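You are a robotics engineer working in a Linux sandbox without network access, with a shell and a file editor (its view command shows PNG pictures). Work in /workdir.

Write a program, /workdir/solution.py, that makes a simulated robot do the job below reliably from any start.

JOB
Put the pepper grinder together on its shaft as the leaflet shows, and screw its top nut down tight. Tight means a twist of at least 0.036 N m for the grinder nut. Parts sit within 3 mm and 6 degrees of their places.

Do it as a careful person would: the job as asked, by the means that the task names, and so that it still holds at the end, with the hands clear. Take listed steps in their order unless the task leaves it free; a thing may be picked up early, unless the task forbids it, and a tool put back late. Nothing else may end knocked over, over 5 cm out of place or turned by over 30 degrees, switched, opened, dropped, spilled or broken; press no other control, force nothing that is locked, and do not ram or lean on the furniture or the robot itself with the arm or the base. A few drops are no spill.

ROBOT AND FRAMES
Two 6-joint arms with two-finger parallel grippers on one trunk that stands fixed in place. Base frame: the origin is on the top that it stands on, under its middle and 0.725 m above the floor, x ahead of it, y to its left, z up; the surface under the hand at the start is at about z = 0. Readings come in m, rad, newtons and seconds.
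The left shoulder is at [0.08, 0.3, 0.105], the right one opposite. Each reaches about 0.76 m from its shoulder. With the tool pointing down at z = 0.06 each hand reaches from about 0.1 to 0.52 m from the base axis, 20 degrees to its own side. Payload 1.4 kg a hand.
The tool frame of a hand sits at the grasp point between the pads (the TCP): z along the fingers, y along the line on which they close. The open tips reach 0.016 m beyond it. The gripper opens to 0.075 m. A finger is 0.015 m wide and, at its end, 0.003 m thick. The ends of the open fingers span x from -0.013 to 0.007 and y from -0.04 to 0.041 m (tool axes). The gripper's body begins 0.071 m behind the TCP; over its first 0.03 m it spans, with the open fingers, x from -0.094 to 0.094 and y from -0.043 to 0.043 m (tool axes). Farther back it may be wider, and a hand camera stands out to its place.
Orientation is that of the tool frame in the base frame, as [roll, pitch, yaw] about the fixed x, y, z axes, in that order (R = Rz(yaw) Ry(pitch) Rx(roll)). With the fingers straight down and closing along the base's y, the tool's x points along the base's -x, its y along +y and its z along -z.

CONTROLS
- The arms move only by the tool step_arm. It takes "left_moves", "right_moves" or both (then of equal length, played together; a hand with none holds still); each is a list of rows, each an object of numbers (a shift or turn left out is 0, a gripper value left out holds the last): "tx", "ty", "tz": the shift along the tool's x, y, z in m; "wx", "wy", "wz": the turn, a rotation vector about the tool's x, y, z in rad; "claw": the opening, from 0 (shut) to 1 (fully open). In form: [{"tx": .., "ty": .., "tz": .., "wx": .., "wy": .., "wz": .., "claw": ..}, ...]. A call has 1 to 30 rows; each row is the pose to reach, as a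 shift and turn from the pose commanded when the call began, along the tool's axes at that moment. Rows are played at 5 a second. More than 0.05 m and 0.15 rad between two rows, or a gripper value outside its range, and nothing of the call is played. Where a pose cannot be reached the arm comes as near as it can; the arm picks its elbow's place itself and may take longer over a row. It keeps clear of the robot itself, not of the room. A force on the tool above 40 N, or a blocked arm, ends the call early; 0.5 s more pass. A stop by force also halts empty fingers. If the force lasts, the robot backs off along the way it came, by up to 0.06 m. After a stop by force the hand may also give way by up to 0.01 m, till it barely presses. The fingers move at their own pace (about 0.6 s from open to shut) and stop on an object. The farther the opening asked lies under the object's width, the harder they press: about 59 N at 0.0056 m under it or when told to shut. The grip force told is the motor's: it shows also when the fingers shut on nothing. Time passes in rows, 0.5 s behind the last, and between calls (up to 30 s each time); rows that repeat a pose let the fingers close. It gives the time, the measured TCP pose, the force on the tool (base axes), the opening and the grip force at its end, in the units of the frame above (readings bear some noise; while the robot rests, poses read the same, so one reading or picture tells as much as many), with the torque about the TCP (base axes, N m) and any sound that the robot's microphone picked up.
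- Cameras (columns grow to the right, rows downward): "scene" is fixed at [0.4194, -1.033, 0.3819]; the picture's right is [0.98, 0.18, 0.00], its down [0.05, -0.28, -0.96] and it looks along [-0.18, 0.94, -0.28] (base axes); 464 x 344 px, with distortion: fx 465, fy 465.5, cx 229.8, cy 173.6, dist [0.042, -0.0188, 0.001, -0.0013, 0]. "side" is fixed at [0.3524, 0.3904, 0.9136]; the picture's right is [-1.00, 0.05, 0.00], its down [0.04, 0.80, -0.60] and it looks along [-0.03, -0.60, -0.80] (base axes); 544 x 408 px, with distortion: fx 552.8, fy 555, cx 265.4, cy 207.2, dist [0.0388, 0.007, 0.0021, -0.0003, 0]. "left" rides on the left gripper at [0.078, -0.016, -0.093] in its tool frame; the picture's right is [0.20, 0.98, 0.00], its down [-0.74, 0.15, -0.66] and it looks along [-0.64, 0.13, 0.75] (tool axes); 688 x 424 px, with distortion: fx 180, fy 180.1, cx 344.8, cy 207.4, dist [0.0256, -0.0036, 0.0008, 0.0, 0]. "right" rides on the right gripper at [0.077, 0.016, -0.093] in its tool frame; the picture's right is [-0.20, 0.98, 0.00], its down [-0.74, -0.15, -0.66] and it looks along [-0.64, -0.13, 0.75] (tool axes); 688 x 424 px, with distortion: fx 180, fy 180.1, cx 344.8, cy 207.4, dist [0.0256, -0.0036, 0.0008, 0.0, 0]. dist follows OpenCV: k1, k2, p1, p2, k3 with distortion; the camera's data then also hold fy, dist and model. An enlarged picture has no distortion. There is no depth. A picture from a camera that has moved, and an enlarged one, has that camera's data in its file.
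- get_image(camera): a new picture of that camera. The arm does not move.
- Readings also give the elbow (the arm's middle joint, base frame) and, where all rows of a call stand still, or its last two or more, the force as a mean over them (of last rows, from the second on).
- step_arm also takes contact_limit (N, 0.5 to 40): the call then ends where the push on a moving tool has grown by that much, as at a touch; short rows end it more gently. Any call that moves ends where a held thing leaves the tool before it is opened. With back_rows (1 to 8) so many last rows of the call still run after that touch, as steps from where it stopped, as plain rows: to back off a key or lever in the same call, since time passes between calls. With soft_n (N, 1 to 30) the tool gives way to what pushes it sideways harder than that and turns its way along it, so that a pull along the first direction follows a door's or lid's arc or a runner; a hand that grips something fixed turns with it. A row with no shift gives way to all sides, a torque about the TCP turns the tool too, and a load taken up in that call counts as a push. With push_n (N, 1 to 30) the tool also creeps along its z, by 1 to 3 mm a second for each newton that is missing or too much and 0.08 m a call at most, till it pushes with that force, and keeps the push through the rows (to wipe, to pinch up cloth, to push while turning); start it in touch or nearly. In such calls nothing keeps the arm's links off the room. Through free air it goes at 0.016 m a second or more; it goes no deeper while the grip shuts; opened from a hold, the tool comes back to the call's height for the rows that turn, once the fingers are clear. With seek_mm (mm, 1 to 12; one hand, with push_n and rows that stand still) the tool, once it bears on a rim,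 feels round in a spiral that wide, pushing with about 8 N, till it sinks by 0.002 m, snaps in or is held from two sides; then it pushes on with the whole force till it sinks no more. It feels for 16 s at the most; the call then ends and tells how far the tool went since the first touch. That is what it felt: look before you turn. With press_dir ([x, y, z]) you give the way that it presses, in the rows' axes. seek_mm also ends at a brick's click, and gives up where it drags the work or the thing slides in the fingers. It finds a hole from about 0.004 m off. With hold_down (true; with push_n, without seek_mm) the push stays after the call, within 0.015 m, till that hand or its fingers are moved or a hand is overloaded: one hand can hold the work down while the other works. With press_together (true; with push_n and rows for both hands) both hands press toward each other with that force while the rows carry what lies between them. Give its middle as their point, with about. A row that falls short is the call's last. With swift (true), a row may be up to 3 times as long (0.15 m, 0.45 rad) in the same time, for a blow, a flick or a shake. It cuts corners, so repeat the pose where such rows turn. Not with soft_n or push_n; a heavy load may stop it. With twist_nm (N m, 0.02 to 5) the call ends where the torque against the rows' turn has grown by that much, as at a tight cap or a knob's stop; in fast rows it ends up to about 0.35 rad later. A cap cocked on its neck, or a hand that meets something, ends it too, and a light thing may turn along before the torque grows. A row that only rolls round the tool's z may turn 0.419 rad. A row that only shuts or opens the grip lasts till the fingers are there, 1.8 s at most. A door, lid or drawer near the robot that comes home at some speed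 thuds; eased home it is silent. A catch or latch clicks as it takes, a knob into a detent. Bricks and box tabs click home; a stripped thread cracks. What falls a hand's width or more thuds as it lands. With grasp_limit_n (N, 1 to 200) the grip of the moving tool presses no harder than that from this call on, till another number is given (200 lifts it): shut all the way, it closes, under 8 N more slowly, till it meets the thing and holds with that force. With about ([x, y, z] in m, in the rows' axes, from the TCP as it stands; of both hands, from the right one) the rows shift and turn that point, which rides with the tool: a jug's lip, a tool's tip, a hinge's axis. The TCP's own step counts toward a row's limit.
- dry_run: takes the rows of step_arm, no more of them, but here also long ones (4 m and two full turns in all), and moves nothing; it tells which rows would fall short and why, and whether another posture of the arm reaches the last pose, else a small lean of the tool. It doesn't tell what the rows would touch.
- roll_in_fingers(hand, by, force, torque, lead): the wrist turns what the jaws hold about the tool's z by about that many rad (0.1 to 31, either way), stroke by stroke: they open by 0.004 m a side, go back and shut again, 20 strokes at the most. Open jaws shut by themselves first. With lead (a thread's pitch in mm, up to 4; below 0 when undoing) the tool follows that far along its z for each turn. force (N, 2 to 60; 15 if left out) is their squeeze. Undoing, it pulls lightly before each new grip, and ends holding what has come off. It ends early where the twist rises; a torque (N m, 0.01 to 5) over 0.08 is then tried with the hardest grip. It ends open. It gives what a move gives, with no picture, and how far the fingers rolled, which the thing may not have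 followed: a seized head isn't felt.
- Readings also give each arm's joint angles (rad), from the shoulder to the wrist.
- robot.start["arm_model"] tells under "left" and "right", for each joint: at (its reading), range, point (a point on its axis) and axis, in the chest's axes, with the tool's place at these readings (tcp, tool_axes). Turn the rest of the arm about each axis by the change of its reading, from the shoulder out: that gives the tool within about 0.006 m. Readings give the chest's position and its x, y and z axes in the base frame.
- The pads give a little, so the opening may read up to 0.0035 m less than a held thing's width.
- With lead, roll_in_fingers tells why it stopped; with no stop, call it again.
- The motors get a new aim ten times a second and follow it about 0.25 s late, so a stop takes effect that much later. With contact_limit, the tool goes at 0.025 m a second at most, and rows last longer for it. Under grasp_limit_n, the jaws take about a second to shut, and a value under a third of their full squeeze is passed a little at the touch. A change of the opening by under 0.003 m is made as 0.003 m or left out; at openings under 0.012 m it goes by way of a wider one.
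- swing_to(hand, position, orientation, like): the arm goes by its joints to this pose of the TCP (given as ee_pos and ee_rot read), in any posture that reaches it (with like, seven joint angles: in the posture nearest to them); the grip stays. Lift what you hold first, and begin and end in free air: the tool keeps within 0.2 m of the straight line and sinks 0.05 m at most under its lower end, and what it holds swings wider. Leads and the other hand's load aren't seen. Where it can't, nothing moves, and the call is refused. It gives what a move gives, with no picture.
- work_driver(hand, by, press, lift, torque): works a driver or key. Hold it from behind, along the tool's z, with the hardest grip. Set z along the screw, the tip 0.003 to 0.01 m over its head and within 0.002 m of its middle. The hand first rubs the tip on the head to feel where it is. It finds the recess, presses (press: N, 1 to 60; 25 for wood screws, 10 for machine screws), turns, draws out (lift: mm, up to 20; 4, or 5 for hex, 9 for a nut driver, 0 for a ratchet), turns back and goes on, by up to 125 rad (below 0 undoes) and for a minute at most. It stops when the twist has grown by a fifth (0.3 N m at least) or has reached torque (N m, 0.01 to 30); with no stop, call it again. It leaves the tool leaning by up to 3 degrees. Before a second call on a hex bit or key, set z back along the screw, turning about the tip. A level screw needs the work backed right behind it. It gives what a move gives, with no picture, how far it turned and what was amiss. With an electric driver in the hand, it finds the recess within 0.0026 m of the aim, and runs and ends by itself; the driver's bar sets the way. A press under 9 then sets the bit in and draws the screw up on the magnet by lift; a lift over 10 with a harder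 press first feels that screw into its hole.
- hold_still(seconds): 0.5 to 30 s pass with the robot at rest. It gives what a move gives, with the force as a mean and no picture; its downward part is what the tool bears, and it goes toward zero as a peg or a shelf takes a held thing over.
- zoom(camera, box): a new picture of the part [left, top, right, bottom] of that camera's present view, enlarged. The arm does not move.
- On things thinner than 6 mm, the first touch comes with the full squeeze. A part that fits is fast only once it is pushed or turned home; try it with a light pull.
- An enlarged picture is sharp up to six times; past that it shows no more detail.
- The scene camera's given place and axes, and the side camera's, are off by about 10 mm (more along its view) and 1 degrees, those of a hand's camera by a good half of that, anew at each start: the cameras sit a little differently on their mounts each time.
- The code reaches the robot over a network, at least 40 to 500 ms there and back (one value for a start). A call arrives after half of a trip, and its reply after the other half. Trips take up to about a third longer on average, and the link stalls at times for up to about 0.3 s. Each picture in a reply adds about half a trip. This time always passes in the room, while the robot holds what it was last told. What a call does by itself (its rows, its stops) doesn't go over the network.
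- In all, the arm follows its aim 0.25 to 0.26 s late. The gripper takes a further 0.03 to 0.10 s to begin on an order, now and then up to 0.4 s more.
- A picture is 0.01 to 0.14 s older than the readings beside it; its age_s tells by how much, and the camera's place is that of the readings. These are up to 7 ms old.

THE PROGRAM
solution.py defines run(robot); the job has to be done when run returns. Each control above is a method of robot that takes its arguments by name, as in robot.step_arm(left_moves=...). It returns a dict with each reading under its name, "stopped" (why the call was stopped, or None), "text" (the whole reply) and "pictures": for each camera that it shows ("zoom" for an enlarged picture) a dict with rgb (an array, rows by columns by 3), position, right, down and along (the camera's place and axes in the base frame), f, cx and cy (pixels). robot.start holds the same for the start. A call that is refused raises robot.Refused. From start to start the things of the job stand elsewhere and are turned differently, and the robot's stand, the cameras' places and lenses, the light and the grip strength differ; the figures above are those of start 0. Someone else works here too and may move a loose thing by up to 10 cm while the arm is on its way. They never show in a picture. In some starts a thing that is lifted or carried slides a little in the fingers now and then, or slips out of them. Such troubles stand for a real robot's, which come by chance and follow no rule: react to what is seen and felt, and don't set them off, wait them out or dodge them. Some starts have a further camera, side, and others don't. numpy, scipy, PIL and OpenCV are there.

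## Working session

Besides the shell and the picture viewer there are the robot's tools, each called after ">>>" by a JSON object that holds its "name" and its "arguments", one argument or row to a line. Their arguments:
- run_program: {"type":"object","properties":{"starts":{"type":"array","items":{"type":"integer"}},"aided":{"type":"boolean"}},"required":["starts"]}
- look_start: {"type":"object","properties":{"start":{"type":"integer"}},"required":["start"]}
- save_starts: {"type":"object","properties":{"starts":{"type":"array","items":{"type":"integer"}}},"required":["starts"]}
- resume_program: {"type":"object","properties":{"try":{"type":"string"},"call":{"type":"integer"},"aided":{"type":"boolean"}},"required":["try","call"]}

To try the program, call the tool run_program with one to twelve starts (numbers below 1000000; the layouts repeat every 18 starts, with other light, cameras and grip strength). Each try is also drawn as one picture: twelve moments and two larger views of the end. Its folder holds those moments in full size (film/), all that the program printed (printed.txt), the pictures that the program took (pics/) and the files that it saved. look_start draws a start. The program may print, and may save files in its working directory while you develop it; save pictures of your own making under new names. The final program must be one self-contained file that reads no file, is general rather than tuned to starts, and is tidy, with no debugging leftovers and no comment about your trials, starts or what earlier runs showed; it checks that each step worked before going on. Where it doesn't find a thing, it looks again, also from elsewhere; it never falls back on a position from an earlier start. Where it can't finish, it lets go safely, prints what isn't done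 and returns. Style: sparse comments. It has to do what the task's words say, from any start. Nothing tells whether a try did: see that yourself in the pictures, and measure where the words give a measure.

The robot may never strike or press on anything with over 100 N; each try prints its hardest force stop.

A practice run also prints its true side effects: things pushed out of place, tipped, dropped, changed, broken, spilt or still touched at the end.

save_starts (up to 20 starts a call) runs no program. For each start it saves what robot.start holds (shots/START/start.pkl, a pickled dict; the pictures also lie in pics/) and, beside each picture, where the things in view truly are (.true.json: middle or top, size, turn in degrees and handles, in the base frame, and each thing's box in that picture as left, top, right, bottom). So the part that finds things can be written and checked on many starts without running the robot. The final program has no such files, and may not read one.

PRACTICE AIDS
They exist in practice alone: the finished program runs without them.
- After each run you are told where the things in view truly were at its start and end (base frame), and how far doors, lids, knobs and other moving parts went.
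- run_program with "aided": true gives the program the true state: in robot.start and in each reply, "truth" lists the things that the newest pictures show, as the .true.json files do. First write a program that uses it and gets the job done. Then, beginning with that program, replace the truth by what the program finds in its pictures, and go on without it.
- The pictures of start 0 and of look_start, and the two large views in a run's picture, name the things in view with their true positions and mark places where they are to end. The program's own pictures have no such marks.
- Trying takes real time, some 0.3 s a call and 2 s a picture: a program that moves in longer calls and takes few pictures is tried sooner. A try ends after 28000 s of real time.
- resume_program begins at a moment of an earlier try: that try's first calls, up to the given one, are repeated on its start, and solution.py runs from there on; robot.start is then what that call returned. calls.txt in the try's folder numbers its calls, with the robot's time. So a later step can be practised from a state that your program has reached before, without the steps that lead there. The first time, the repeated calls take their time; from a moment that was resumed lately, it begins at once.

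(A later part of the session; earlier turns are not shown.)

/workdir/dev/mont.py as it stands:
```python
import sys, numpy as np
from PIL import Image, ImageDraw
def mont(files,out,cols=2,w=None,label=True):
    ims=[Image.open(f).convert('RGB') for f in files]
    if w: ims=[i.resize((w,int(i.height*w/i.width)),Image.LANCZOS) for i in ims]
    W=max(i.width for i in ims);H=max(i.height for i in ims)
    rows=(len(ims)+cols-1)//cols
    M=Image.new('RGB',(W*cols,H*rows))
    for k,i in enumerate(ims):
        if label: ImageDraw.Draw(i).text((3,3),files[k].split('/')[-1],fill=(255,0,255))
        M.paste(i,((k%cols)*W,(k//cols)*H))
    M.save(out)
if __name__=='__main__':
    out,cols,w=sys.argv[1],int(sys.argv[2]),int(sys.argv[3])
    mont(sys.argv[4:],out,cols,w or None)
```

```bash
cd /workdir; cat dev/src/a_base.py dev/src/d_vision.py; ls dev; ls -la dev/t6*.py
```

```text
"""Assembles the pepper grinder on its shaft and screws the nut tight.

The hand cameras find the board, calibrate the soft arms on its edges and locate each part by
fitting its outline. Lengths are in metres; poses are 4x4 matrices in the board-anchored base frame.
"""
import copy
from contextlib import suppress
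from functools import cached_property

import cv2
import numpy as np
from scipy import ndimage
from scipy.sparse import csgraph
from scipy.spatial import ConvexHull
from scipy.spatial.transform import Rotation

MM = 1e-3
DEG = np.pi / 180
UP = np.array([0.0, 0.0, 1.0])


class Trouble(Exception):
    """A step that did not work out."""


def unit(v):
    v = np.asarray(v, float)
    return v / (np.linalg.norm(v, axis=-1, keepdims=True) + 1e-12)


def rot(v):
    return Rotation.from_rotvec(v).as_matrix()


def rotvec(R):
    return Rotation.from_matrix(R).as_rotvec()


def about(axis, angles):
    """Rotations about the x, y or z axis (0, 1, 2)."""
    i, j = (axis + 1) % 3, (axis + 2) % 3
    R = np.zeros(np.shape(angles) + (3, 3))
    R[..., axis, axis] = 1
    R[..., i, i] = R[..., j, j] = np.cos(angles)
    R[..., j, i] = np.sin(angles)
    R[..., i, j] = -R[..., j, i]
    return R


def pose(R=np.eye(3), p=(0, 0, 0)):
    T = np.zeros(np.broadcast_shapes(np.shape(R)[:-2], np.shape(p)[:-1]) + (4, 4))
    T[..., :3, :3], T[..., :3, 3], T[..., 3, 3] = R, p, 1
    return T


def inv(T):
    R = np.swapaxes(T[..., :3, :3], -1, -2)
    return pose(R, -(R @ T[..., :3, 3:])[..., 0])


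def apply(T, points):
    points = np.asarray(points, float)
    if T.ndim > 2 and points.ndim > 1:
        return points @ np.swapaxes(T[..., :3, :3], -1, -2) + T[..., None, :3, 3]
    return points @ np.swapaxes(T[..., :3, :3], -1, -2) + T[..., :3, 3]


def nudged(T, d):
    """T shifted by d[:3] and turned by d[3:] about its own origin, both in world axes."""
    return pose(rot(d[3:]) @ T[:3, :3], T[:3, 3] + d[:3])


def offset(T, origin):
    """The d for which nudged(origin, d) is T."""
    return np.r_[T[:3, 3] - origin[:3, 3], rotvec(T[:3, :3] @ origin[:3, :3].T)]


def shifted(T, d):
    return pose(T[..., :3, :3], T[..., :3, 3] + d)


def turn_between(a, b):
    """The shortest rotation that takes direction a to direction b."""
    axis = np.cross(a, b)
    if np.linalg.norm(axis) < 1e-9:
        axis = np.cross(a, [0.6, 0.8, 0.0])
    return rot(unit(axis) * angle(a, b))


def angle(a, b):
    return float(np.arccos(np.clip(unit(a) @ unit(b), -1, 1)))


def heading(a):
    return np.array([np.cos(a), np.sin(a), 0.0])


def level_frame(axis):
    """The frame with this z axis and a level y axis."""
    return about(2, np.arctan2(axis[1], axis[0])) @ about(1, angle(axis, UP))


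def best_of(tries):
    """The tuple with the highest first item."""
    return max(tries, key=lambda found: found[0])


def spread(*sigmas):
    return np.diag(np.square(np.hstack(sigmas).astype(float)))


class Estimate:
    """A pose with the covariance of its offset."""

    def __init__(self, T, cov=None, shape=None):
        self.T, self.cov, self.shape = T, cov, shape

    @property
    def at(self):
        return self.T[:3, 3]

    @property
    def axis(self):
        return self.T[:3, 2]

    def copy(self, cov=None):
        return Estimate(self.T, self.cov if cov is None else cov, self.shape)


def camera_pose(picture):
    axes = np.array([picture["right"], picture["down"], picture["along"]]).T
    return pose(Rotation.from_matrix(axes).as_matrix(), picture["position"])


def sample(image, pixels):
    flat = pixels.reshape(-1, pixels.shape[-2], 2).astype(np.float32)
    values = cv2.remap(image, flat, None, cv2.INTER_LINEAR, borderMode=cv2.BORDER_REPLICATE)
    return values.reshape(pixels.shape[:-1] + image.shape[2:])


class View:
    """An undistorted picture, its camera and what may block its sight; riders are given in the camera's frame."""

    def __init__(self, picture, camera, blockers=(), riders=()):
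        self.camera, self.blockers, self.riders = camera, list(blockers), list(riders)
        self.f = np.array([picture["f"], picture.get("fy", picture["f"])], float)
        self.c = np.array([picture["cx"], picture["cy"]], float) - 0.5
        self.rgb = np.ascontiguousarray(picture["rgb"], np.uint8)
        self.size = np.array(self.rgb.shape[1::-1])
        self.bulge = 0.0
        if picture.get("dist") is not None:
            self.bulge = max(picture["dist"][0], 0)
            K = np.array([[self.f[0], 0, self.c[0]], [0, self.f[1], self.c[1]], [0, 0, 1]])
            maps = cv2.initUndistortRectifyMap(K, np.array(picture["dist"], float), None, K,
                                               tuple(self.size), cv2.CV_32FC1)
            self.rgb = cv2.remap(self.rgb, *maps, cv2.INTER_CUBIC, borderMode=cv2.BORDER_REPLICATE)
        root = np.sqrt(cv2.GaussianBlur(self.rgb.astype(np.float32), (0, 0), 0.8) / 255 + 0.02)
        light = root.mean(2, keepdims=True)
        self.tones = np.dstack([light, 2 * (root - light)])
        self.green = np.log(root[..., 1:2] / root[..., :1])

    def reduced(self, factor):
        rgb = cv2.resize(self.rgb, None, fx=factor, fy=factor, interpolation=cv2.INTER_AREA)
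        (f, fy), (cx, cy) = self.f * factor, (self.c + 0.5) * factor
        return View(dict(rgb=rgb, f=f, fy=fy, cx=cx, cy=cy), self.camera, self.blockers, self.riders)

    def project(self, points):
        local = apply(inv(self.camera.T), points)
        return self.c + self.f * local[..., :2] / np.maximum(local[..., 2:], 1e-3)

    def rays(self, pixels):
        flat = (np.asarray(pixels, float) - self.c) / self.f
        return unit(np.concatenate([flat, np.ones_like(flat[..., :1])], -1) @ self.camera.T[:3, :3].T)

    def shows(self, points, border=3):
        pixels = self.project(points) - self.c
        pixels = self.c + pixels * (1 + self.bulge * ((pixels / self.f) ** 2).sum(-1, keepdims=True))
        seen = ((pixels > border) & (pixels < self.size - 1 - border)).all(-1)
        return seen & ((points - self.camera.at) @ self.camera.axis > 0.02)

    def scale(self, point):
        """Pixels per metre at that point."""
        return self.f[0] / max((point - self.camera.at) @ self.camera.axis, 0.03)

    def unblocked(self, points, others):
        seen = self.shows(points)
        for other in [*others, *(Estimate(self.camera.T @ r.T, None, r.shape) for r in self.riders)]:
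            back = inv(other.T)
            if seen.any():
                seen[seen] = ~other.shape.hides(apply(back, points[seen]), apply(back, self.camera.at))
        return seen

    def outline(self, body, others=(), gap=4.0):
        """The visible edges of a body: points in space, their pixels and the normals there."""
        eye = apply(inv(body.T), self.camera.at)
        points, tangents, outward = body.shape.edges(eye, gap / self.scale(body.at))
        points, R = apply(body.T, points), body.T[:3, :3]
        seen = self.unblocked(points, [b for b in (*others, *self.blockers) if b is not body])
        points, tangents, outward = points[seen], tangents[seen] @ R.T, outward[seen] @ R.T
        pixels = self.project(points)
        normals = unit(self.project(points + 1e-4 * tangents) - pixels)[:, ::-1] * [1, -1]
        side = ((self.project(points + 1e-4 * outward) - pixels) * normals).sum(1)
        return points, pixels, normals * np.where(side < 0, -1, 1)[:, None]

    def slopes(self, points, normals):
        """How far each point's pixel goes along its normal as the point moves along the world's axes."""
        local = apply(inv(self.camera.T), points)
        slope = normals * self.f / local[:, 2:]
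        return np.c_[slope, -(slope * local[:, :2]).sum(1) / local[:, 2]] @ self.camera.T[:3, :3].T

    @cached_property
    def edge_maps(self):
        """For eight directions, how clear an edge lies near each pixel."""
        gx, gy = (cv2.Sobel(self.tones, cv2.CV_32F, k, 1 - k, scale=1 / 8) for k in (1, 0))
        xx, xy, yy = (cv2.GaussianBlur((a * b).sum(2), (0, 0), 0.7) for a, b in ((gx, gx), (gx, gy), (gy, gy)))
        turns = np.arange(8, dtype=np.float32) * np.pi / 8
        across = [np.sqrt(np.abs(xx * np.cos(a) ** 2 + xy * np.sin(2 * a) + yy * np.sin(a) ** 2)) for a in turns]
        net = [np.maximum(across[k] - 2 * across[k - 4] - 0.002, 0) for k in range(8)]
        near = [cv2.GaussianBlur(cv2.dilate(n / (n + 0.012), np.ones((3, 3))), (0, 0), 1.0) for n in net]
        return (255 * np.array(near)).astype(np.uint8)

    def clarity(self, pixels, normals):
        """How clear an edge with these normals lies near each pixel (0 to 1)."""
        bins = np.round(np.arctan2(normals[..., 1], normals[..., 0]) * 8 / np.pi).astype(int) % 8
        x, y = np.moveaxis(np.clip(np.round(pixels), 0, self.size - 1).astype(int), -1, 0)
        return self.edge_maps[bins, y, x] / np.float32(255)

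    def matches(self, pixels, normals, reach):
        """How well an outline lies on edges after each shift within reach; no direction outweighs the others."""
        maps = np.pad(self.edge_maps, ((0, 0), (reach, reach), (reach, reach)))
        bins = np.round(np.arctan2(normals[:, 1], normals[:, 0]) * 8 / np.pi).astype(int) % 8
        weights = np.float32(1 / np.maximum(np.bincount(bins, minlength=8), len(bins) / 6 + 1))[bins]
        score = np.zeros((2 * reach + 1,) * 2, np.float32)
        for k, weight, (x, y) in zip(bins, weights, np.round(pixels).astype(int)):
            score += weight * maps[k, y:y + 2 * reach + 1, x:x + 2 * reach + 1]
        return score / (255 * weights.sum() + 1e-6)

    def colours(self, points):
        """The logarithms of green over red, of green over blue and of green itself where these points show."""
        r, g, b = np.moveaxis(np.log(sample(cv2.blur(self.rgb, (2, 2)), self.project(points) + 0.5) + np.float32(5)), -1, 0)
        return np.stack([g - r, g - b, g], -1)

    def contrast(self, pixels, normals, reach, green):
        """How strongly an edge shows at each step along the normals; with green, only one that ends it."""
        steps = np.arange(-reach - 1.5, reach + 1.6, 0.5)
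        line = pixels[:, None] + steps[:, None] * normals[:, None]
        aside = normals[:, None, ::-1] * [1.5, -1.5]
        left, middle, right = (sample(self.green if green else self.tones, line + k * aside) for k in (-1, 0, 1))
        mean = (left + middle + right) / 3
        fall = (mean[:, :-4] - mean[:, 4:]) / 2
        across = fall[..., 0] if green else np.linalg.norm(fall, axis=2)
        along = np.linalg.norm(left - right, axis=2)[:, 2:-2] / 3
        return steps[2:-2], across, along

    def find_edges(self, pixels, normals, reach, green=False):
        """The shift to the likeliest edge along each normal, and how clear that edge is (0 to 1)."""
        steps, across, along = self.contrast(pixels, normals, reach, green)
        before, here, after = across[:, :-2], across[:, 1:-1], across[:, 2:]
        net = np.maximum(here - 1.5 * along[:, 1:-1] - 0.002, 0)
        clear = net / (net + 0.008) * ((here >= before) & (here > after))
        best = (clear * np.exp(-0.7 * (steps[1:-1] / reach) ** 2)).argmax(1)
        pick = (np.arange(len(best)), best)
        fine = (after - before)[pick] / np.maximum((2 * here - before - after)[pick], 1e-9) / 4
        return steps[1:-1][best] + np.clip(fine, -0.25, 0.25), clear[pick]


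def search(view, body, others=()):
    """Shifts body and camera, within their covariances, till the outline lies best on the picture's edges."""
    points, pixels, normals = view.outline(body, others)
    if len(points) < 8:
        return
    middle = points.mean(0)
    slope = view.slopes(np.tile(middle, (2, 1)), np.eye(2))
    free = [(e, sign * np.c_[slope, np.cross(middle - e.at, slope)])
            for e, sign in ((body, 1), (view.camera, -1)) if e.cov is not None]
    play = sum(J @ e.cov @ J.T for e, J in free) + 9 * np.eye(2)
    reach = int(min(3.5 * np.sqrt(play.diagonal().max()), 150))
    shifts = np.dstack(np.meshgrid(*[np.arange(-reach, reach + 1)] * 2))
    score = view.matches(pixels, normals, reach) - 0.008 * ((shifts @ np.linalg.inv(play)) * shifts).sum(2)
    best = shifts[np.unravel_index(score.argmax(), score.shape)]
    for e, J in free:
        e.T = nudged(e.T, e.cov @ J.T @ np.linalg.solve(play, best))


def fit(views, bodies, reaches=(6, 4, 3, 2, 2), others=()):
    """Moves cameras and bodies, each within its covariance, till the outlines lie on the edges."""
    free = [e for e in dict.fromkeys([v.camera for v in views] + list(bodies)) if e.cov is not None]
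    slot = {e: slice(6 * k, 6 * k + 6) for k, e in enumerate(free)}
    origin = [e.T for e in free]
    prior = np.zeros((6 * len(free),) * 2)
    for e in free:
        prior[slot[e], slot[e]] = np.linalg.inv(e.cov + spread([1e-5] * 6))
    information = prior
    for reach in reaches:
        rows, shifts, weights = [], [], []
        for view in views:
            for body in bodies:
                points, pixels, normals = view.outline(body, (*bodies, *others))
                if len(points) < 4:
                    continue
                shift, clear = view.find_edges(pixels, normals, reach, body.shape is BOARD)
                slope = view.slopes(points, normals)
                J = np.zeros((len(points), len(prior)))
                for e, sign in ((body, 1), (view.camera, -1)):
                    if e in slot:
                        J[:, slot[e]] = sign * np.c_[slope, np.cross(points - e.at, slope)]
                rows.append(J)
                shifts.append(shift)
                weights.append(clear ** 2 * min(1, 40 / len(points)) / 0.4 ** 2)
        if not rows:
            break
        J, shift, weight = np.vstack(rows), np.hstack(shifts), np.hstack(weights)
        pull = prior @ np.hstack([offset(T, e.T) for T, e in zip(origin, free)])
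        step = np.zeros(len(prior))
        for width in np.geomspace(reach, max(reach / 5, 0.5), 5):
            robust = weight / (1 + ((shift - J @ step) / width) ** 2) ** 2
            information = prior + (J.T * robust) @ J
            step = np.linalg.solve(information, pull + J.T @ (robust * shift))
        for e in free:
            e.T = nudged(e.T, step[slot[e]])
    cov = np.linalg.inv(information)
    for e in free:
        e.cov = cov[slot[e], slot[e]]


def follow(view, body, cov, others=()):
    """Finds a body near where it was, taking the camera's pose as given. Returns its support."""
    view = copy.copy(view)
    view.camera = Estimate(view.camera.T)
    body.cov = cov
    search(view, body, others)
    fit([view], [body], (6, 4, 3, 2, 2), others)
    return support(view, body, others)[0]


def evidence(view, body, others=()):
    """A body's support, counting for less where little of it shows."""
    share, count = support(view, body, others)
    return share * min(count / 60, 1)


def support(view, body, others=()):
    """The share of a body's visible edges that the picture bears out, and their number."""
    points, pixels, normals = view.outline(body, others)
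    if len(points) < 4:
        return 0.0, 0
    shift, clear = view.find_edges(pixels, normals, 2, body.shape is BOARD)
    return float((clear * np.exp(-(shift / 1.5) ** 4)).mean()), len(points)
bak
build.sh
calib1.py
calib2.py
dbg.py
ds.py
exp1.py
exp10.py
exp11.py
exp12.py
exp2.py
exp3.py
exp4.py
exp5.py
exp6.py
exp7.py
exp8.py
exp9.py
fake.py
geo.pkl
geo1.py
geo2.py
geo3.py
kin.py
lint.py
m.png
m2.png
m3.png
m_barrel.png
m_collar.png
m_guide.png
m_head.png
m_nut.png
m_ring.png
mem.py
mont.py
old_g1_find.py
ov_left_0.png
ov_left_1.png
ov_right_0.png
ov_right_1.png
ov_scene_0.png
ov_scene_1.png
ov_side_0.png
ov_side_1.png
overview.py
pic.py
prof.py
prof2.py
rec_barrel.pkl
rec_collar.pkl
rec_guide.pkl
rec_head.pkl
rec_nut.pkl
rec_ring.pkl
replay.py
seq.py
sets.pkl
show.py
sol.py
src
strip.py
sub.py
surveys.pkl
t1.py
t10.py
t11.py
t12.py
t13.py
t13b.py
t14.py
t15.py
t16.py
t17.py
t2.py
t20.py
t3.py
t30.py
t31.py
t4.py
t40.py
t41.py
t42.py
t5.py
t50.py
t51.py
t52.py
t53.py
t54.py
t55.py
t56.py
t57.py
t6.py
t60.py
t61.py
t62.py
t63.py
t7.py
t8.py
t9.py
t9b.py
ws.py
xjob.py
xlib.py
xrun.py
-rw-r--r-- 1 agent agent  673 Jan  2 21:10 dev/t6.py
-rw-r--r-- 1 agent agent  818 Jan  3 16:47 dev/t60.py
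-rw-r--r-- 1 agent agent 1850 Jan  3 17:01 dev/t61.py
-rw-r--r-- 1 agent agent 1188 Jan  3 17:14 dev/t62.py
-rw-r--r-- 1 agent agent 1146 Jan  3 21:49 dev/t63.py
```

```bash
cd /workdir; cat dev/src/i_job.py
```

```text
# The heights at which a part on its way down has to find an opening (the first is the shaft's tip), as lifts above its seat.
GATES = {name: [height - SEAT[name] for height in heights] for name, heights in dict(
    cone=(0.136,), ring=(0.136, 0.033), barrel=(0.136, 0.031, SEAT["barrel"]), guide=(0.136, 0.0893),
    collar=(0.136,), head=(0.136, 0.12, 0.1118), nut=(0.136,)).items()}
PECKS = np.array([(0, 0), (0, 0), (-1.2, 0), (1.2, 0), (0, 0), (0, 1.2), (0, -1.2), (-2.4, 0), (2.4, 0)]) * MM
THREAD_START = 0.0062
NUT_OPENING = 0.03
NUT_RAISE = 0.003 * UP
SEATED_TWIST, TIGHT_TWIST = 0.03, 0.07
CARRY_GRIP, TURN_GRIP, FIRM_GRIP = 35, 10, 40


class Job:
    """Does, step by step, whatever is due by what has been seen."""

    def __init__(self, robot):
        self.scene = Scene(robot)
        self.planners = {name: Planner(self.scene, name) for name in ORDER}
        self.todo = list(ORDER)
        self.overlooked = []
        self.gripped = 0.0
        self.snags = 0
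        self.tight = False
        self.upset = False

    @property
    def arm(self):
        return self.scene.arm

    def step(self):
        scene, name = self.scene, self.todo[0]
        lost = [n for n in scene.missing() if n in ("foot", name) or n not in self.overlooked]
        if self.upset:
            self.recover()
        elif lost:
            self.seek(lost[0], due=lost[0] in ("foot", name))
        elif self.arm.load:
            self.place(name)
        elif name in scene.loose:
            self.pick(name, scene.loose[name], self.planners[name].choose_grasp)
            self.move(shifted(self.arm.tool, 0.04 * UP))
            scene.see_load()
        elif name == "nut":
            self.screw()
        else:
            self.check(name)

    def seek(self, name, due):
        """Looks for a part; one that is due and nowhere about is looked for on the shaft next."""
        self.overlooked.append(name)
        if not self.scene.find(name, thorough=due) and due:
            if name != "foot":
                self.scene.stack[name] = seated(name)
            raise Trouble(f"the {name} was not found")

    def may_move(self, T):
        return self.scene.space(self.arm, without=self.todo[0]).allows(self.arm.line(T, 0.005))

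    def move(self, T, speed=0.015, exact=False):
        if not self.may_move(T):
            raise Trouble("the hand has no room to move")
        if self.arm.move(T, speed, rest=1):
            raise Trouble("the arm was stopped")
        if exact:
            self.arm.settle(T)
        self.feel_load()

    def feel_load(self):
        if self.arm.load and self.arm.width < self.gripped - 0.005:
            raise Trouble("the part has slipped out of the fingers")

    # --- taking and setting down

    def choose(self, name, chooser):
        """The grip that the chooser likes, with the working arm if that will do, else with either."""
        scene = self.scene
        score, arm, grip = chooser([scene.arm])
        if score < FAIR:
            scene.use(scene.other(scene.arm))
            scene.park()
            score, arm, grip = chooser([arm for arm in scene.arms if arm.calibrated])
        if score <= 0:
            if name in scene.loose:
                scene.forget(name, scene.loose[name].at)
            raise Trouble(f"there is no way to grip the {name}")
        scene.use(arm)
        return grip

    def track(self, name, part, doubt):
        """Measures a part's pose from where the hand is; forgets the part if it is gone."""
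        scene = self.scene
        view = scene.picture(around(part, 0.008))
        sunk = part.at[2] - depth_of(part.shape, part.axis) < BOARD_TOP / 2
        others = scene.standing(name) + [scene.board] * int(sunk)
        tries = []
        for tilt in (1.5, 6):
            seen = part.copy()
            share = follow(view, seen, spread(doubt, doubt, doubt / 2, [tilt * DEG] * 3), others)
            tries.append((share - 0.1 * len(tries), seen))
        share, seen = best_of(tries)
        if share < 0.35:
            if name in scene.loose:
                scene.forget(name, part.at)
            raise Trouble(f"the {name} is not where it was")
        part.T = seen.T

    def reach_for(self, name, part, grip, width):
        """Brings the open fingers round a part, looking at it on the way."""
        scene, arm = self.scene, self.arm
        arm.set_claw(width)
        scene.travel(backed(part.T @ grip, standoff(name)))
        scene.look()
        self.track(name, part, 0.003)
        self.move(part.T @ grip, 0.006)
        if np.linalg.norm(offset(arm.tool, part.T @ grip)[:3]) > 0.006:
            raise Trouble("the hand has met something")
        self.track(name, part, 0.0015)
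        if not self.may_move(part.T @ grip):
            raise Trouble("the hand has no room to move")
        arm.settle(part.T @ grip)

    def close_on(self, name, force):
        arm, sizes = self.arm, np.array([2 * SHAPES[name].radius, SHAPES[name].height])
        if arm.set_claw(0, grasp_limit_n=force) or np.abs(arm.width + 0.002 - sizes).min() > 0.004:
            raise Trouble(f"the fingers have not closed on the {name}")
        self.gripped = arm.width

    def pick(self, name, part, chooser):
        grip = self.choose(name, chooser)
        self.reach_for(name, part, grip, opening(name))
        self.close_on(name, CARRY_GRIP)
        self.arm.load, self.snags = Estimate(inv(self.arm.tool) @ part.T, None, part.shape), 0
        self.scene.loose.pop(name, None)
        self.scene.stack.pop(name, None)

    def let_go(self, name):
        """Opens the fingers and draws them back."""
        arm = self.arm
        arm.set_claw(opening(name))
        arm.load = None
        arm.play([arm.q], rest=1)
        steeps = (0, 0.5, 1) if name in self.scene.stack else (0.5, 0, 1)
        ways = [backed(arm.tool, standoff(name) + 0.005, steep) for steep in steeps]
        arm.move(next(filter(self.may_move, ways), ways[0]), 0.015, rest=1)

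    def set_down(self, name):
        scene, arm, planner = self.scene, self.arm, self.planners[name]
        planner.regrasps += 1
        planner.setbacks += planner.regrasps > 3
        rest = planner.choose_rest(arm)
        if rest is None:
            raise Trouble(f"there is no place to set the {name} down")
        scene.travel(shifted(rest, 0.035 * UP) @ inv(arm.load.T))
        scene.look()
        with suppress(Trouble):
            scene.see_load()
        rest, _ = lowered(pose(arm.held.T[:3, :3], rest[:3, 3]), arm.load)
        self.move(rest @ inv(arm.load.T), 0.008, True)
        scene.forget(name, arm.held.at)
        self.let_go(name)

    # --- threading on the shaft

    def place(self, name):
        score, grip, slide = self.planners[name].choose_mount(self.arm)
        if score < 0.03 or self.snags > 2:
            return self.set_down(name)
        self.scene.travel(self.scene.seat(name, GATES[name][0] + 0.022) @ grip)
        self.feel_load()
        self.scene.look()
        self.watch()
        self.lower(name, slide)

    def aim(self, name, lift, aside=0.0):
        """The tool pose, with the present heading, that holds the part's underside so high above its seat."""
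        held, under = self.arm.held, -SHAPES[name].height / 2 * UP
        R = held.T[:3, :3]
        if angle(held.axis, UP) > DEG:
            R = turn_between(held.axis, UP) @ R
        return pose(R, apply(self.scene.seat(name, lift), under) + aside - R @ under) @ inv(self.arm.load.T)

    def steer(self, name, lift, aside=0.0):
        """Brings the held part to this height; a long way down is taken in steps, each of which has to go freely."""
        while self.lift(name) > lift + 0.015:
            goal = self.lift(name) - 0.011
            self.move(self.aim(name, goal, aside), 0.006)
            if self.lift(name) > goal + 0.006:
                self.move(shifted(self.arm.tool, 0.02 * UP))
                raise Trouble(f"the {name} does not slide down")
        for _ in range(6):
            T = self.aim(name, lift, aside)
            if np.abs(offset(T, self.arm.tool) / ([0.4 * MM, 0.4 * MM, 0.8 * MM] + [DEG] * 3)).max() < 1:
                break
            self.move(T, 0.01)

    def lift(self, name):
        return self.arm.held.at[2] - self.scene.seat(name)[2, 3]

    def watch(self):
        """Measures the held part and the foot from one posture."""
        if not self.scene.see_foot(self.scene.see_load()):
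            self.lose_foot()

    def lose_foot(self):
        self.scene.forget("foot", self.scene.foot.at * [1, 1, 0])
        raise Trouble("the foot is not where it was")

    def line_up(self, name, lift, aside):
        for _ in range(3):
            if angle(self.arm.held.axis, UP) > 8 * DEG and lift < min(GATES[name][0], 0.03):
                raise Trouble(f"the {name} has swung in the fingers")
            self.steer(name, lift, aside)
            self.watch()
            if np.linalg.norm(offset(self.arm.tool, self.aim(name, lift, aside))[:3]) < 1.5 * MM:
                return self.steer(name, lift, aside)

    def pass_gate(self, name, gate, slide):
        """Lowers the part through an opening; where it catches, lifts it and tries a little to the side."""
        scene, arm, low = self.scene, self.arm, max(gate - 0.0045, slide)
        enough = gate - 1.4 * MM if name == "nut" else low + 2 * MM
        over_ring = name == "barrel" and gate == GATES[name][1]
        for peck in PECKS[:3 if name == "guide" and gate < GATES[name][0] else None]:
            ahead = unit(arm.camera().axis * [1, 1, 0])
            aside = peck[0] * ahead + peck[1] * np.cross(UP, ahead)
            if over_ring:
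                aside += (scene.mounted()["ring"].at - scene.foot.at) * [1, 1, 0]
            self.line_up(name, gate + 0.002, aside)
            self.move(self.aim(name, low, aside), 0.002)
            if self.lift(name) > enough - 0.8 * MM:
                self.watch()
            if self.lift(name) < enough:
                return
            self.move(shifted(arm.tool, (gate + 0.004 - low) * UP), 0.004)
        raise Trouble(f"the {name} does not go down")

    def lower(self, name, slide):
        """Takes the held part down the shaft and lets it go there."""
        scene, arm = self.scene, self.arm
        for gate in GATES[name]:
            if gate < self.lift(name) + 0.002:
                self.pass_gate(name, gate, slide)
        if name == "nut":
            self.turn(shifted(self.arc(arm.tool, arm.held.at, -0.1), -0.002 * UP))
        else:
            self.steer(name, slide)
        self.feel_load()
        scene.stack[name] = seated(name, THREAD_START * (name == "nut"))
        self.let_go(name)

    def measure(self, name):
        """How far a part on the shaft is above its seat, beside it and aslant."""
        scene, lifts = self.scene, [0] + [gate for gate in GATES[name] if 0 < gate < 0.045]
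        middle = Estimate(scene.seat(name, max(lifts) / 2), None, SHAPES[name])
        there, seen = np.linalg.norm(self.arm.tool[:3, 3] - middle.at) < 0.12, False
        for attempt in range(3):
            if attempt or not there:
                scene.approach(middle.at, middle.shape.bound, [self.arm.camera().at], 0.4)
            scene.look()
            view = scene.picture(around(middle, 0.006 + max(lifts) / 2))
            seen = scene.see_foot(view, name)
            if not seen:
                continue
            parts = [Estimate(scene.seat(name, lift), None, middle.shape) for lift in lifts]
            for part in parts:
                follow(view, part, spread(0.0015, 0.0015, 0.003, [3 * DEG] * 3), scene.standing(name))
            lowest = scene.seat(name, -0.0035)[2, 3]
            shares = [evidence(view, part, scene.standing(name)) * (part.at[2] > lowest) for part in parts]
            if max(shares) > 0.42:
                part = parts[np.argmax(shares)]
                scene.stack[name] = inv(scene.foot.T) @ pose(turn_between(UP, part.axis), part.at)
                off = part.at - scene.seat(name)[:3, 3]
                return off[2], np.linalg.norm(off[:2]), angle(part.axis, UP)
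        if not seen:
            self.lose_foot()
        scene.forget(name, scene.foot.at * [1, 1, 0])
        raise Trouble(f"the {name} is not on the shaft")

    def check(self, name):
        """Ticks off a part that sits at its place; else takes it again and seats it."""
        scene, planner = self.scene, self.planners[name]
        above, beside, aslant = self.measure(name)
        if above < 2 * MM and aslant < 4 * DEG and (name != "barrel" or beside < (1.6 + 0.4 * planner.setbacks) * MM):
            play = scene.stack[name][:3, 3] * [0.7, 0.7, 0] * (name in ("ring", "barrel"))
            scene.stack[name] = shifted(seated(name), play)
            self.todo.remove(name)
            return
        planner.setbacks += 1
        if name == "guide" and planner.setbacks % 2 and above < 0.015:
            self.todo.insert(0, "barrel")
        self.reseat(self.todo[0])

    def reseat(self, name):
        planner = self.planners[name]
        self.pick(name, self.scene.mounted()[name], planner.choose_regrip)
        self.move(shifted(self.arm.tool, 0.003 * UP))
        self.lower(name, planner.rate_mounts(self.arm, inv(self.arm.load.T)[None])[1][0])

    # --- the nut

    def arc(self, T, centre, step, count=29):
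        """Tool poses that turn from this one about the upright through centre, as far as the arm can."""
        path = pose(about(2, step * np.arange(1, count + 1)), centre) @ pose(p=-centre) @ T
        score = rate(self.scene.space(self.arm, NUT_OPENING, without="nut"), path[None])
        good = np.flatnonzero(score[:np.argmin(np.r_[score > 0.05, False])] > 0.4)
        return path[:good[-1] + 1 if len(good) else 0]

    def turn(self, path, **options):
        """Follows an arc. Returns whether the twist has ended it."""
        stopped = len(path) and self.arm.play(self.arm.joints_for(path), rest=1, **options)
        if stopped and "torque" not in stopped:
            raise Trouble("the arm was stopped at the nut")
        return bool(stopped)

    def screw(self):
        """Ticks off the nut if it is down and tight; else sets it straight or screws it down."""
        above, _, aslant = self.measure("nut")
        if self.tight and above < 2 * MM:
            self.todo.remove("nut")
        elif above > THREAD_START + 2 * MM or above > THREAD_START - MM and aslant > 6 * DEG:
            self.planners["nut"].setbacks += 1
            self.reseat("nut")
        else:
            self.tight, nut = False, self.scene.mounted()["nut"]
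            nut.T = pose(p=nut.at)
            grip = shifted(self.choose("nut", self.planners["nut"].choose_regrip), NUT_RAISE)
            self.reach_for("nut", nut, grip, NUT_OPENING)
            self.run_down(nut, grip)
            self.tighten(nut, grip)
            self.see_nut(nut)
            self.move(nut.T @ grip)
            self.let_go("nut")

    def take_nut(self, nut, grip, force):
        """Goes back for a new stroke and closes the fingers on the nut. Returns its height above its seat."""
        def square():
            turn = rotvec(self.arm.tool[:3, :3] @ grip[:3, :3].T)[2]
            return pose(about(2, turn), nut.at) @ grip

        gaps = [self.see_nut(nut)]
        self.turn(self.arc(square(), nut.at, 0.1))
        gaps.append(self.see_nut(nut))
        self.arm.settle(square(), 0.7 * MM, 2)
        self.close_on("nut", force)
        return np.mean(gaps)

    def run_down(self, nut, grip):
        """Turns the nut, stroke by stroke, till it meets the head."""
        press = min(0.0018 + 0.0007 * self.planners["nut"].setbacks, 0.004)
        gaps, turned = [], 0.0
        while turned < 80:
            gap = self.take_nut(nut, grip, TURN_GRIP)
            path = shifted(self.arc(self.arm.tool, nut.at, -0.1), -press * UP)
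            near = gap < 1.5 * MM
            felt = self.turn(path, twist_nm=SEATED_TWIST if near else 0.2)
            self.arm.set_claw(NUT_OPENING)
            stalled = any(at < turned - 11 and old - gap < 0.6 * MM for at, old in gaps)
            if near and (felt or stalled):
                return
            if felt or stalled or len(path) < 3:
                break
            gaps.append((turned, gap))
            turned += 0.1 * len(path)
        raise Trouble("the nut does not run down its thread")

    def tighten(self, nut, grip):
        """Twists the nut, pressing the foot against the board, till the twist is felt three times in one grip."""
        arm, felt = self.arm, 0
        for force in np.linspace(4, 8, 12):
            if not felt:
                self.take_nut(nut, grip, FIRM_GRIP)
            arm.bear(force)
            # A stop ends the pressing by itself.
            if self.turn(self.arc(arm.tool, nut.at, -0.04, 12), twist_nm=TIGHT_TWIST):
                felt += 1
            else:
                felt = 0
                arm.bear(-force)
            if felt in (0, 3):
                arm.set_claw(NUT_OPENING)
            if felt == 3:
                self.tight = True
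                return
        raise Trouble("the nut does not get tight")

    def see_nut(self, nut):
        """Follows the nut and the stack under it. Returns the nut's height above its seat on the head."""
        scene, head = self.scene, self.scene.mounted()["head"]
        view = scene.picture(np.r_[around(nut, 0.008), around(head, 0.002)])
        if follow(view, nut, spread(0.003, 0.003, 0.001, [0.5 * DEG] * 3), [head]) < 0.35:
            raise Trouble("the nut is not where it was")
        nut.T = pose(p=nut.at)
        scene.foot.T = pose(p=[*nut.at[:2], scene.foot.at[2]])
        head = scene.mounted()["head"]
        follow(view, head, spread([0.001] * 3, [DEG] * 3), [nut])
        scene.stack["nut"] = inv(scene.foot.T) @ nut.T
        return nut.at[2] - head.at[2] - (seated("nut") - seated("head"))[2, 3]

    # --- setbacks and the end

    def recover(self):
        """Frees the hand, unless it holds a part in the open."""
        scene, arm, name = self.scene, self.arm, self.todo[0]
        self.upset, self.snags = False, self.snags + 1
        arm.play([arm.q], rest=2, claw=0 if arm.load else None)
        pinch = apply(arm.tool, PINCH)
        axis = scene.last_seen.get("foot", np.zeros(3)) if scene.foot is None else scene.foot.at
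        at_shaft = np.linalg.norm((pinch - axis)[:2]) < 0.02
        if arm.load:
            threaded = at_shaft and arm.held.at[2] - arm.load.shape.height / 2 < BOARD_TOP + SHAFT.height - MM
            if arm.width > self.gripped - 0.005 and not threaded:
                if at_shaft:
                    arm.move(shifted(arm.tool, 0.02 * UP), rest=1)
                return
            if at_shaft:
                scene.stack[name] = seated(name)
            else:
                scene.forget(name, pinch * [1, 1, 0])
        if arm.load or at_shaft or pinch[2] < 0.065:
            self.let_go(name)

    def finish(self):
        """Sets down what is still held, right below if nowhere else, and takes the hand away."""
        arm = self.arm
        if self.upset:
            self.recover()
        if arm.load:
            with suppress(Trouble):
                self.set_down(self.todo[0])
        if arm.load:
            arm.move(lowered(arm.held.T, arm.load)[0] @ inv(arm.load.T), contact_limit=12)
            self.let_go(self.todo[0])
        arm.set_claw(OPENING)
        self.scene.park()


def run(robot):
    job, mishaps = Job(robot), (Trouble, robot.Refused, ValueError, cv2.error)
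    try:
        job.scene.begin()
        for _ in range(200):
            if not job.todo or job.planners[job.todo[0]].setbacks > 9:
                break
            try:
                job.step()
            except mishaps as mishap:
                print(f"Setback: {mishap}")
                job.planners[job.todo[0]].setbacks += 1
                job.upset = True
        job.finish()
    except mishaps as mishap:
        print(f"Stopped: {mishap}")
    print("Not done: " + ", ".join(job.todo) if job.todo else "The grinder is put together and its nut is tight.")
```

```bash
cd /workdir; cat dev/t62.py; echo ------; cat dev/t63.py; echo ------; cat dev/t64.py 2>/dev/null; echo -----; cat dev/replay.py; nproc; diff -r dev/src dev/bak/src_043 && echo src_same
```

```text
import sys
exec(open('/workdir/dev/replay.py').read())
import re
_old=open('/workdir/dev/bak/src_034/g_scene.py').read(); _old=_old[_old.index('    def see_load'):_old.index('    def see_foot')]
exec('class Old:\n'+_old)
n=0;diff=0
for d in sorted(sum([glob.glob('runs/%s_*'%r) for r in sys.argv[1:]],[])):
    R=Replay(d[5:])
    for ev in R.events:
        if ev['kind']!='watch' or 'truth' not in ev: continue
        res=[]
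        for f in (Old.see_load,Scene.see_load):
            try:
                job=R.job(ev['call']); was=job.arm.load.T.copy(); f(job.scene); res.append(job.arm.load.T.copy())
            except Trouble as e: res.append(None)
        n+=1
        if any(r is None for r in res): print(d,ev['call'],job.todo[0],'trouble',[r is None for r in res],flush=True); continue
        a,b=res
        if np.linalg.norm((a-b)[:3,3])>.001 or angle(a[:3,2],b[:3,2])>2*DEG:
            diff+=1
            print(d[5:],ev['call'],job.todo[0],*['| d %s %.1fdeg tilt %.0f'%(np.round((r-was)[:3,3]*1e3,1),angle(r[:3,2],was[:3,2])/DEG,angle((job.arm.tool@r)[:3,2],UP)/DEG) for r in res],'true tilt',ev['truth'].get(NAMES[job.todo[0]],{}).get('tilt'),flush=True)
print(n,diff)
------
exec(open('/workdir/dev/replay.py').read())
from mont import mont
P=pics('/workdir/runs/043_start1030')
def scene():
    f=Fake(P,0); f.start=pickle.load(open('shots/1030/start.pkl','rb')); s=Scene(f); s.standing=lambda *a:[]
    s.post=lambda a:s.body_of(s.arms[1]); s.arm.width=.0168; return s
def at(s,call):
    s.robot.n=call-1; a=s.arm; a.reading=camera_pose(load_pic(P[call]))@inv(a.mount); a.q=a.solve(a.reading)
if __name__=='__main__':
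    print({c:P[c][-14:] for c in P if 386<c<412})
    j=load_pic(P[402]),load_pic(P[403]); print(j[0]['along'],j[1]['along'])
    s=scene(); arm=s.arm; at(s,398); shape=SHAPES['nut']
    arm.load=Estimate(inv(arm.tool)@pose(p=apply(arm.tool,PINCH)),None,shape); files=[]
    for call in (398,403,407,410,413,418):
        at(s,call); view=s.see_load(); r=view.riders.pop(); held=Estimate(view.camera.T@r.T,None,shape)
        print(call,np.round((arm.load.at-PINCH)*1e3,1),'tilt %.1f'%(angle(arm.held.axis,UP)/DEG),'ev %.2f'%evidence(view,held),'px',view.project(held.at),view.size/2)
        overlay(view,[held],'/tmp/n%d'%call); files.append('/tmp/n%d.jpg'%call)
    mont(files,'/tmp/n.png',3,460)
------
-----
"""offline replay: R=Replay(run); job=R.job(call) ; the fake robot hands out the pictures taken after that call"""
import sys,os,json,glob
os.chdir('/workdir'); sys.path.insert(0,'/workdir/dev')
_src=''.join(open(f).read() for f in sorted(glob.glob('/workdir/dev/src/*.py')))
_x=open('/workdir/dev/xjob.py').read().replace("open('log.txt','w')","sys.stdout")
_r=open('/workdir/dev/xrun.py').read(); _r=_r[:_r.index('CTX=dict')]
exec(compile(_src+_x+_r,'<src>','exec'),globals())
from pic import pics
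def load_pic(f):
    d=json.load(open(f[:-4]+'.json')); d['rgb']=np.array(Image.open(f).convert('RGB')); return d
class Fake(Spy):
    def __init__(s,P,call): s.P=P; s.n=call; s.Refused=KeyError
    def __getattr__(s,n): raise AttributeError(n)
    def nxt(s):
        s.n=min(c for c in s.P if c>s.n); return load_pic(s.P[s.n])
    def zoom(s,**k): return dict(pictures=dict(zoom=s.nxt()))
    def get_image(s,camera): return dict(pictures={camera:s.nxt()})
class Replay:
    def __init__(s,run):
        s.dir='/workdir/runs/'+run; s.P=pics(s.dir); s.events=pickle.load(open(s.dir+'/data.pkl','rb')).get('events',[])
    def job(s,call,kind='ev'):
        return load_job('%s/%s_%04d.pkl'%(s.dir,kind,call),Fake(s.P,call))
2
src_same
```

```bash
cd /workdir; sed -n 1,242p dev/src/g_scene.py
```

```text
LOOK_ALIKE = dict(head="barrel", barrel="head", cone="nut", nut="cone")


def hand_poses(headings, leans):
    """Turns of the tool with its fingers leaning forward from straight down and closing level."""
    return about(2, headings) @ about(1, np.pi - leans)


def seated(name, lift=0.0):
    """The pose, in the foot's frame, of a part at its place or so much above it."""
    return pose(p=[0, 0, SEAT[name] + lift + (SHAPES[name].height - SHAFT.height) / 2])


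def righted(foot, tilt):
    """The pose of the foot, rocked back on the board till it leans no more than this."""
    lean, half = np.cross(UP, foot.axis), SHAFT.height / 2
    x, y, _ = foot.at - half * foot.axis
    return pose(rot(unit(lean) * min(np.linalg.norm(lean), tilt)), [x, y, BOARD_TOP]) @ pose(p=half * UP)


def around(body, extra):
    """The corners of a box round a body."""
    r, h = body.shape.radius + extra, body.shape.height / 2 + extra
    return apply(body.T, box((-r, r), (-r, r), (-h, h)))


class Scene:
    """What is known of the things on the table, and the looking that keeps it true."""

    def __init__(self, robot):
        self.robot = robot
        self.random = np.random.default_rng(0)
        self.arms = [Arm(robot, side) for side in ("right", "left")]
        self.board = self.leaflet = self.foot = None
        self.loose, self.last_seen, self.tried = {}, {}, {}
        self.stack = {}  # the poses of the parts on the shaft, in the foot's frame
        self.views = []

    def begin(self):
        """Finds board and leaflet, from higher up if need be, then looks over the table."""
        pictures = self.robot.start["pictures"]
        for _ in range(4):
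            first = self.see_board(pictures)
            if first:
                break
            for arm in self.arms:
                arm.swing(arm.q - [0, 0.12, 0, 0, 0, 0], rest=2)
            pictures = {name: self.robot.get_image(camera=name)["pictures"][name] for name in pictures}
        else:
            raise Trouble("the board is not in sight")
        self.leaflet = find_leaflet(first, self.board)
        self.survey(self.area(0.07), 6)
        self.leaflet.T = find_leaflet(first + self.views, self.board).T
        # Both arms stand on one trunk.
        right, left = self.arms
        left.correct(BASE.start, right.errors[:2] - left.errors[:2], spread(0.018, 0.005))

    def see_board(self, pictures):
        """Places the board by the pictures of all cameras. Returns the views that bear it out."""
        bodies = [self.body_of(arm) for arm in self.arms] + [Estimate(np.eye(4), None, POST)]
        views = [self.view(arm, arm.camera(), pictures[arm.side]) for arm in self.arms]
        views += [View(picture, Estimate(camera_pose(picture), spread([0.015] * 3, [DEG] * 3)), bodies)
                  for name, picture in pictures.items() if name not in ("right", "left")]
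        self.board = find_board(views)
        clear = [view for view in views if support(view, self.board)[0] > 0.4]
        for arm, view in zip(self.arms, views):
            if view in clear:
                arm.learn(view.camera)
        return clear

    # --- where things are

    def mounted(self):
        if self.foot is None:
            return {}
        return {name: Estimate(self.foot.T @ T, None, SHAPES[name]) for name, T in self.stack.items()}

    def standing(self, without=None):
        things = {**self.loose, **self.mounted(), "foot": self.foot}
        return [thing for name, thing in things.items() if thing is not None and name != without]

    def missing(self):
        known = [*self.loose, *self.stack] + ["foot"] * (self.foot is not None)
        return [name for name in ("foot", "guide", "head", "barrel", "ring", "cone", "collar", "nut")
                if name not in known and SHAPES[name] not in [arm.load.shape for arm in self.arms if arm.load]]

    def forget(self, name, place):
        """Notes that a part is no longer where it was."""
        self.last_seen[name], self.tried[name], self.views = place, [], []
        self.loose.pop(name, None)
        self.stack.pop(name, None)
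        if name == "foot":
            self.foot = None

    def body_of(self, arm):
        return Estimate(np.eye(4), None, Balls(*arm.balls(arm.q, arm.width, coarse=True)))

    def other(self, arm):
        return self.arms[arm is self.arms[0]]

    def post(self, arm):
        return Estimate(pose(p=arm.errors[:3]), None, POST)

    def disc(self):
        return Estimate(self.foot.T @ pose(p=[0, 0, (DISC.height - SHAFT.height) / 2]), None, DISC)

    def assembly(self, T, cov, doubtful=()):
        """The foot with the parts on it; the doubtful ones only block the sight."""
        names = sorted(self.stack, key=lambda name: name in doubtful)
        pieces = [SHAPES["foot"]] + [Placed(SHAPES[name], self.stack[name]) for name in names]
        return Estimate(T, cov, Union(pieces, 1 + sum(name not in doubtful for name in names)))

    def seat(self, name, lift=0.0):
        return self.foot.T @ seated(name, lift)

    def area(self, beyond):
        """Points on the table, up to so far beyond the board."""
        xs, ys = (np.arange(-reach, reach + 1e-6, 0.03) for reach in BOARD_HALF + beyond)
        points = apply(self.board.T, grid(xs, ys, 0.02).reshape(-1, 3))
        return points[self.within_reach(points)]

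    def within_reach(self, points):
        x, y, _ = apply(inv(self.leaflet.T), points).T
        near = np.min([np.linalg.norm(points - arm.foot, axis=1) for arm in self.arms], 0) < 0.7
        return near & ((np.abs(x) > 0.21) | (y < 0)) & (BESIDE_TABLE.distance(points) > 0.04) & (points[:, 0] > -0.08)

    # --- getting about

    def space(self, arm, width=None, load=None, without=None, floor=0.0):
        doubt = (0,) if self.arms[0].calibrated else (-0.06, 0.06)
        bodies = [(Estimate(self.leaflet.T @ pose(p=[x, 0, 0]), None, shape), 0.004) for x in doubt for shape in (LEAFLET, SHEET)]
        bodies += [(self.board, 0), (self.post(arm), 0.015), (self.body_of(self.other(arm)), 0.03),
                   (Estimate(np.eye(4), None, BESIDE_TABLE), 0.001)]
        bodies += [(part, 0.003) for name, part in self.loose.items() if name != without]
        bodies += [(part, 0) for name, part in self.mounted().items() if name != without]
        if self.foot is not None:
            bodies += [(self.disc(), 0), (Estimate(self.foot.T, None, SHAFT), 0)]
        sides = min(-0.46, apply(self.board.T, BOARD.corners)[:, 1].min() - 0.17), 0.46
        return Space(arm, bodies, floor, sides, arm.width if width is None else width, load)

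    def way(self):
        """The space for free moves: above whatever may stand on the table unnoticed."""
        return self.space(self.arm, load=self.arm.load, floor=0.15 if self.foot is None else 0.09)

    def drive(self, corners):
        arm = self.arm
        for corner in corners:
            if arm.swing(corner, rest=int(corner is corners[-1])):
                raise Trouble("the arm was stopped on its way")
            if np.abs(offset(arm.tool, arm.tool_at(corner)) / ([0.02] * 3 + [0.12] * 3)).max() > 1:
                raise Trouble("the arm fell short on its way")

    def go_to_any(self, postures, margin=0.025):
        """Takes the working arm to the first of these postures that there is a way to."""
        for room in (margin, margin / 2):
            for q in postures[:4]:
                corners = self.way().route(q, room)
                if corners is not None:
                    self.drive(corners)
                    return True
        return False

    def travel(self, T):
        if not self.go_to_any([self.arm.joints_for(T)]):
            raise Trouble("there is no clear way for the arm")

    def parking(self):
        """Postures with the working arm folded up over its base, first those that leave the other most room."""
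        arm, other = self.arm, self.other(self.arm)
        q = self.random.uniform([-1.2, -0.3, 1.2, 0.9, 0, 0], [1.2, 0.3, 2.0, 1.45, 0, 0], (600, 6))
        room = np.minimum(self.way().clearance(q), 0.04)
        work = [self.board] + [self.loose[name] for name in ORDER if name in self.loose][:1]
        busy = np.vstack([np.linspace(thing.at + 0.12 * UP, (thing.at + other.foot) / 2 + 0.3 * UP, 4) for thing in work])
        centres, _ = arm.balls(q, arm.width, coarse=True)
        away = np.linalg.norm(centres[:, ROOT_BALLS:, None] - busy, axis=3).min((1, 2))
        return q[np.argsort(-10 * room - away)]

    def park(self):
        self.go_to_any(self.parking())

    def use(self, arm):
        if arm is not self.arm:
            self.park()
            self.arm = arm
        if not arm.calibrated:
            self.drive(self.way().way_out(0.04))
            self.survey(self.area(0.0), 5)

    # --- looking

    def pixels(self, points):
        """Where these points fall in the working hand's picture, and that picture's size."""
        local, lens = apply(inv(self.arm.camera_at(self.arm.q)), points), self.arm.lens
        flat = local[..., :2] / np.maximum(local[..., 2:], 0.02)
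        bulge = 1 + lens["dist"][0] * (flat ** 2).sum(-1, keepdims=True)
        return [lens["cx"], lens["cy"]] + lens["f"] * flat * bulge, np.array(lens["rgb"].shape[1::-1])

    def in_sight(self, point):
        pixel, size = self.pixels(point)
        return bool((np.abs(pixel - size / 2) < size / 2).all())

    def picture(self, points=None):
        """A new view of the working hand's camera: the whole picture, or enlarged round these points."""
        arm = self.arm
        if points is None:
            whole = self.robot.get_image(camera=arm.side)["pictures"][arm.side]
            arm.find_fingers(whole)
            return self.view(arm, arm.camera(), whole)
        pixels, size = self.pixels(points)
        pixels = np.clip(pixels, 0, size)
        half = size * np.clip((np.ptp(pixels, axis=0) / size).max(), 1 / 6, 0.9) / 2
        middle = np.clip((pixels.min(0) + pixels.max(0)) / 2, half, size - half)
        frame = [int(round(x)) for x in np.r_[middle - half, middle + half]]
        return self.view(arm, arm.camera(), self.robot.zoom(camera=arm.side, box=frame)["pictures"]["zoom"])

    def view(self, arm, camera, picture):
        blockers = [self.body_of(self.other(arm)), self.post(arm)] + [self.leaflet] * (self.leaflet is not None)
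        riders = [Estimate(inv(arm.eye()), None, gripper_shape(arm.width, 0.0006))]
        if arm.load:
            riders.append(Estimate(inv(arm.eye()) @ arm.load.T, None, arm.load.shape))
        return View(picture, camera, blockers, riders)

    def look(self):
        """Takes a whole picture and corrects the working arm by the board's edges in it."""
        view, tries = self.picture(), []
        doubt = view.f[0] * np.sqrt(view.camera.cov.diagonal()[3:].max())
        for farthest in (6 * doubt + 4, 30):
            view.camera = self.arm.camera()
            fit([view], [self.board], [r for r in (30, 20, 12, 8) if r <= farthest] + [5, 3, 2, 2], self.standing())
            tries.append((evidence(view, self.board, self.standing()) - 0.05 * len(tries), view.camera))
            if tries[-1][0] > 0.65:
                break
        share, view.camera = best_of(tries)
        if share > 0.4:
            self.arm.learn(view.camera)
        else:
            view.camera = self.arm.camera()
        return view
```

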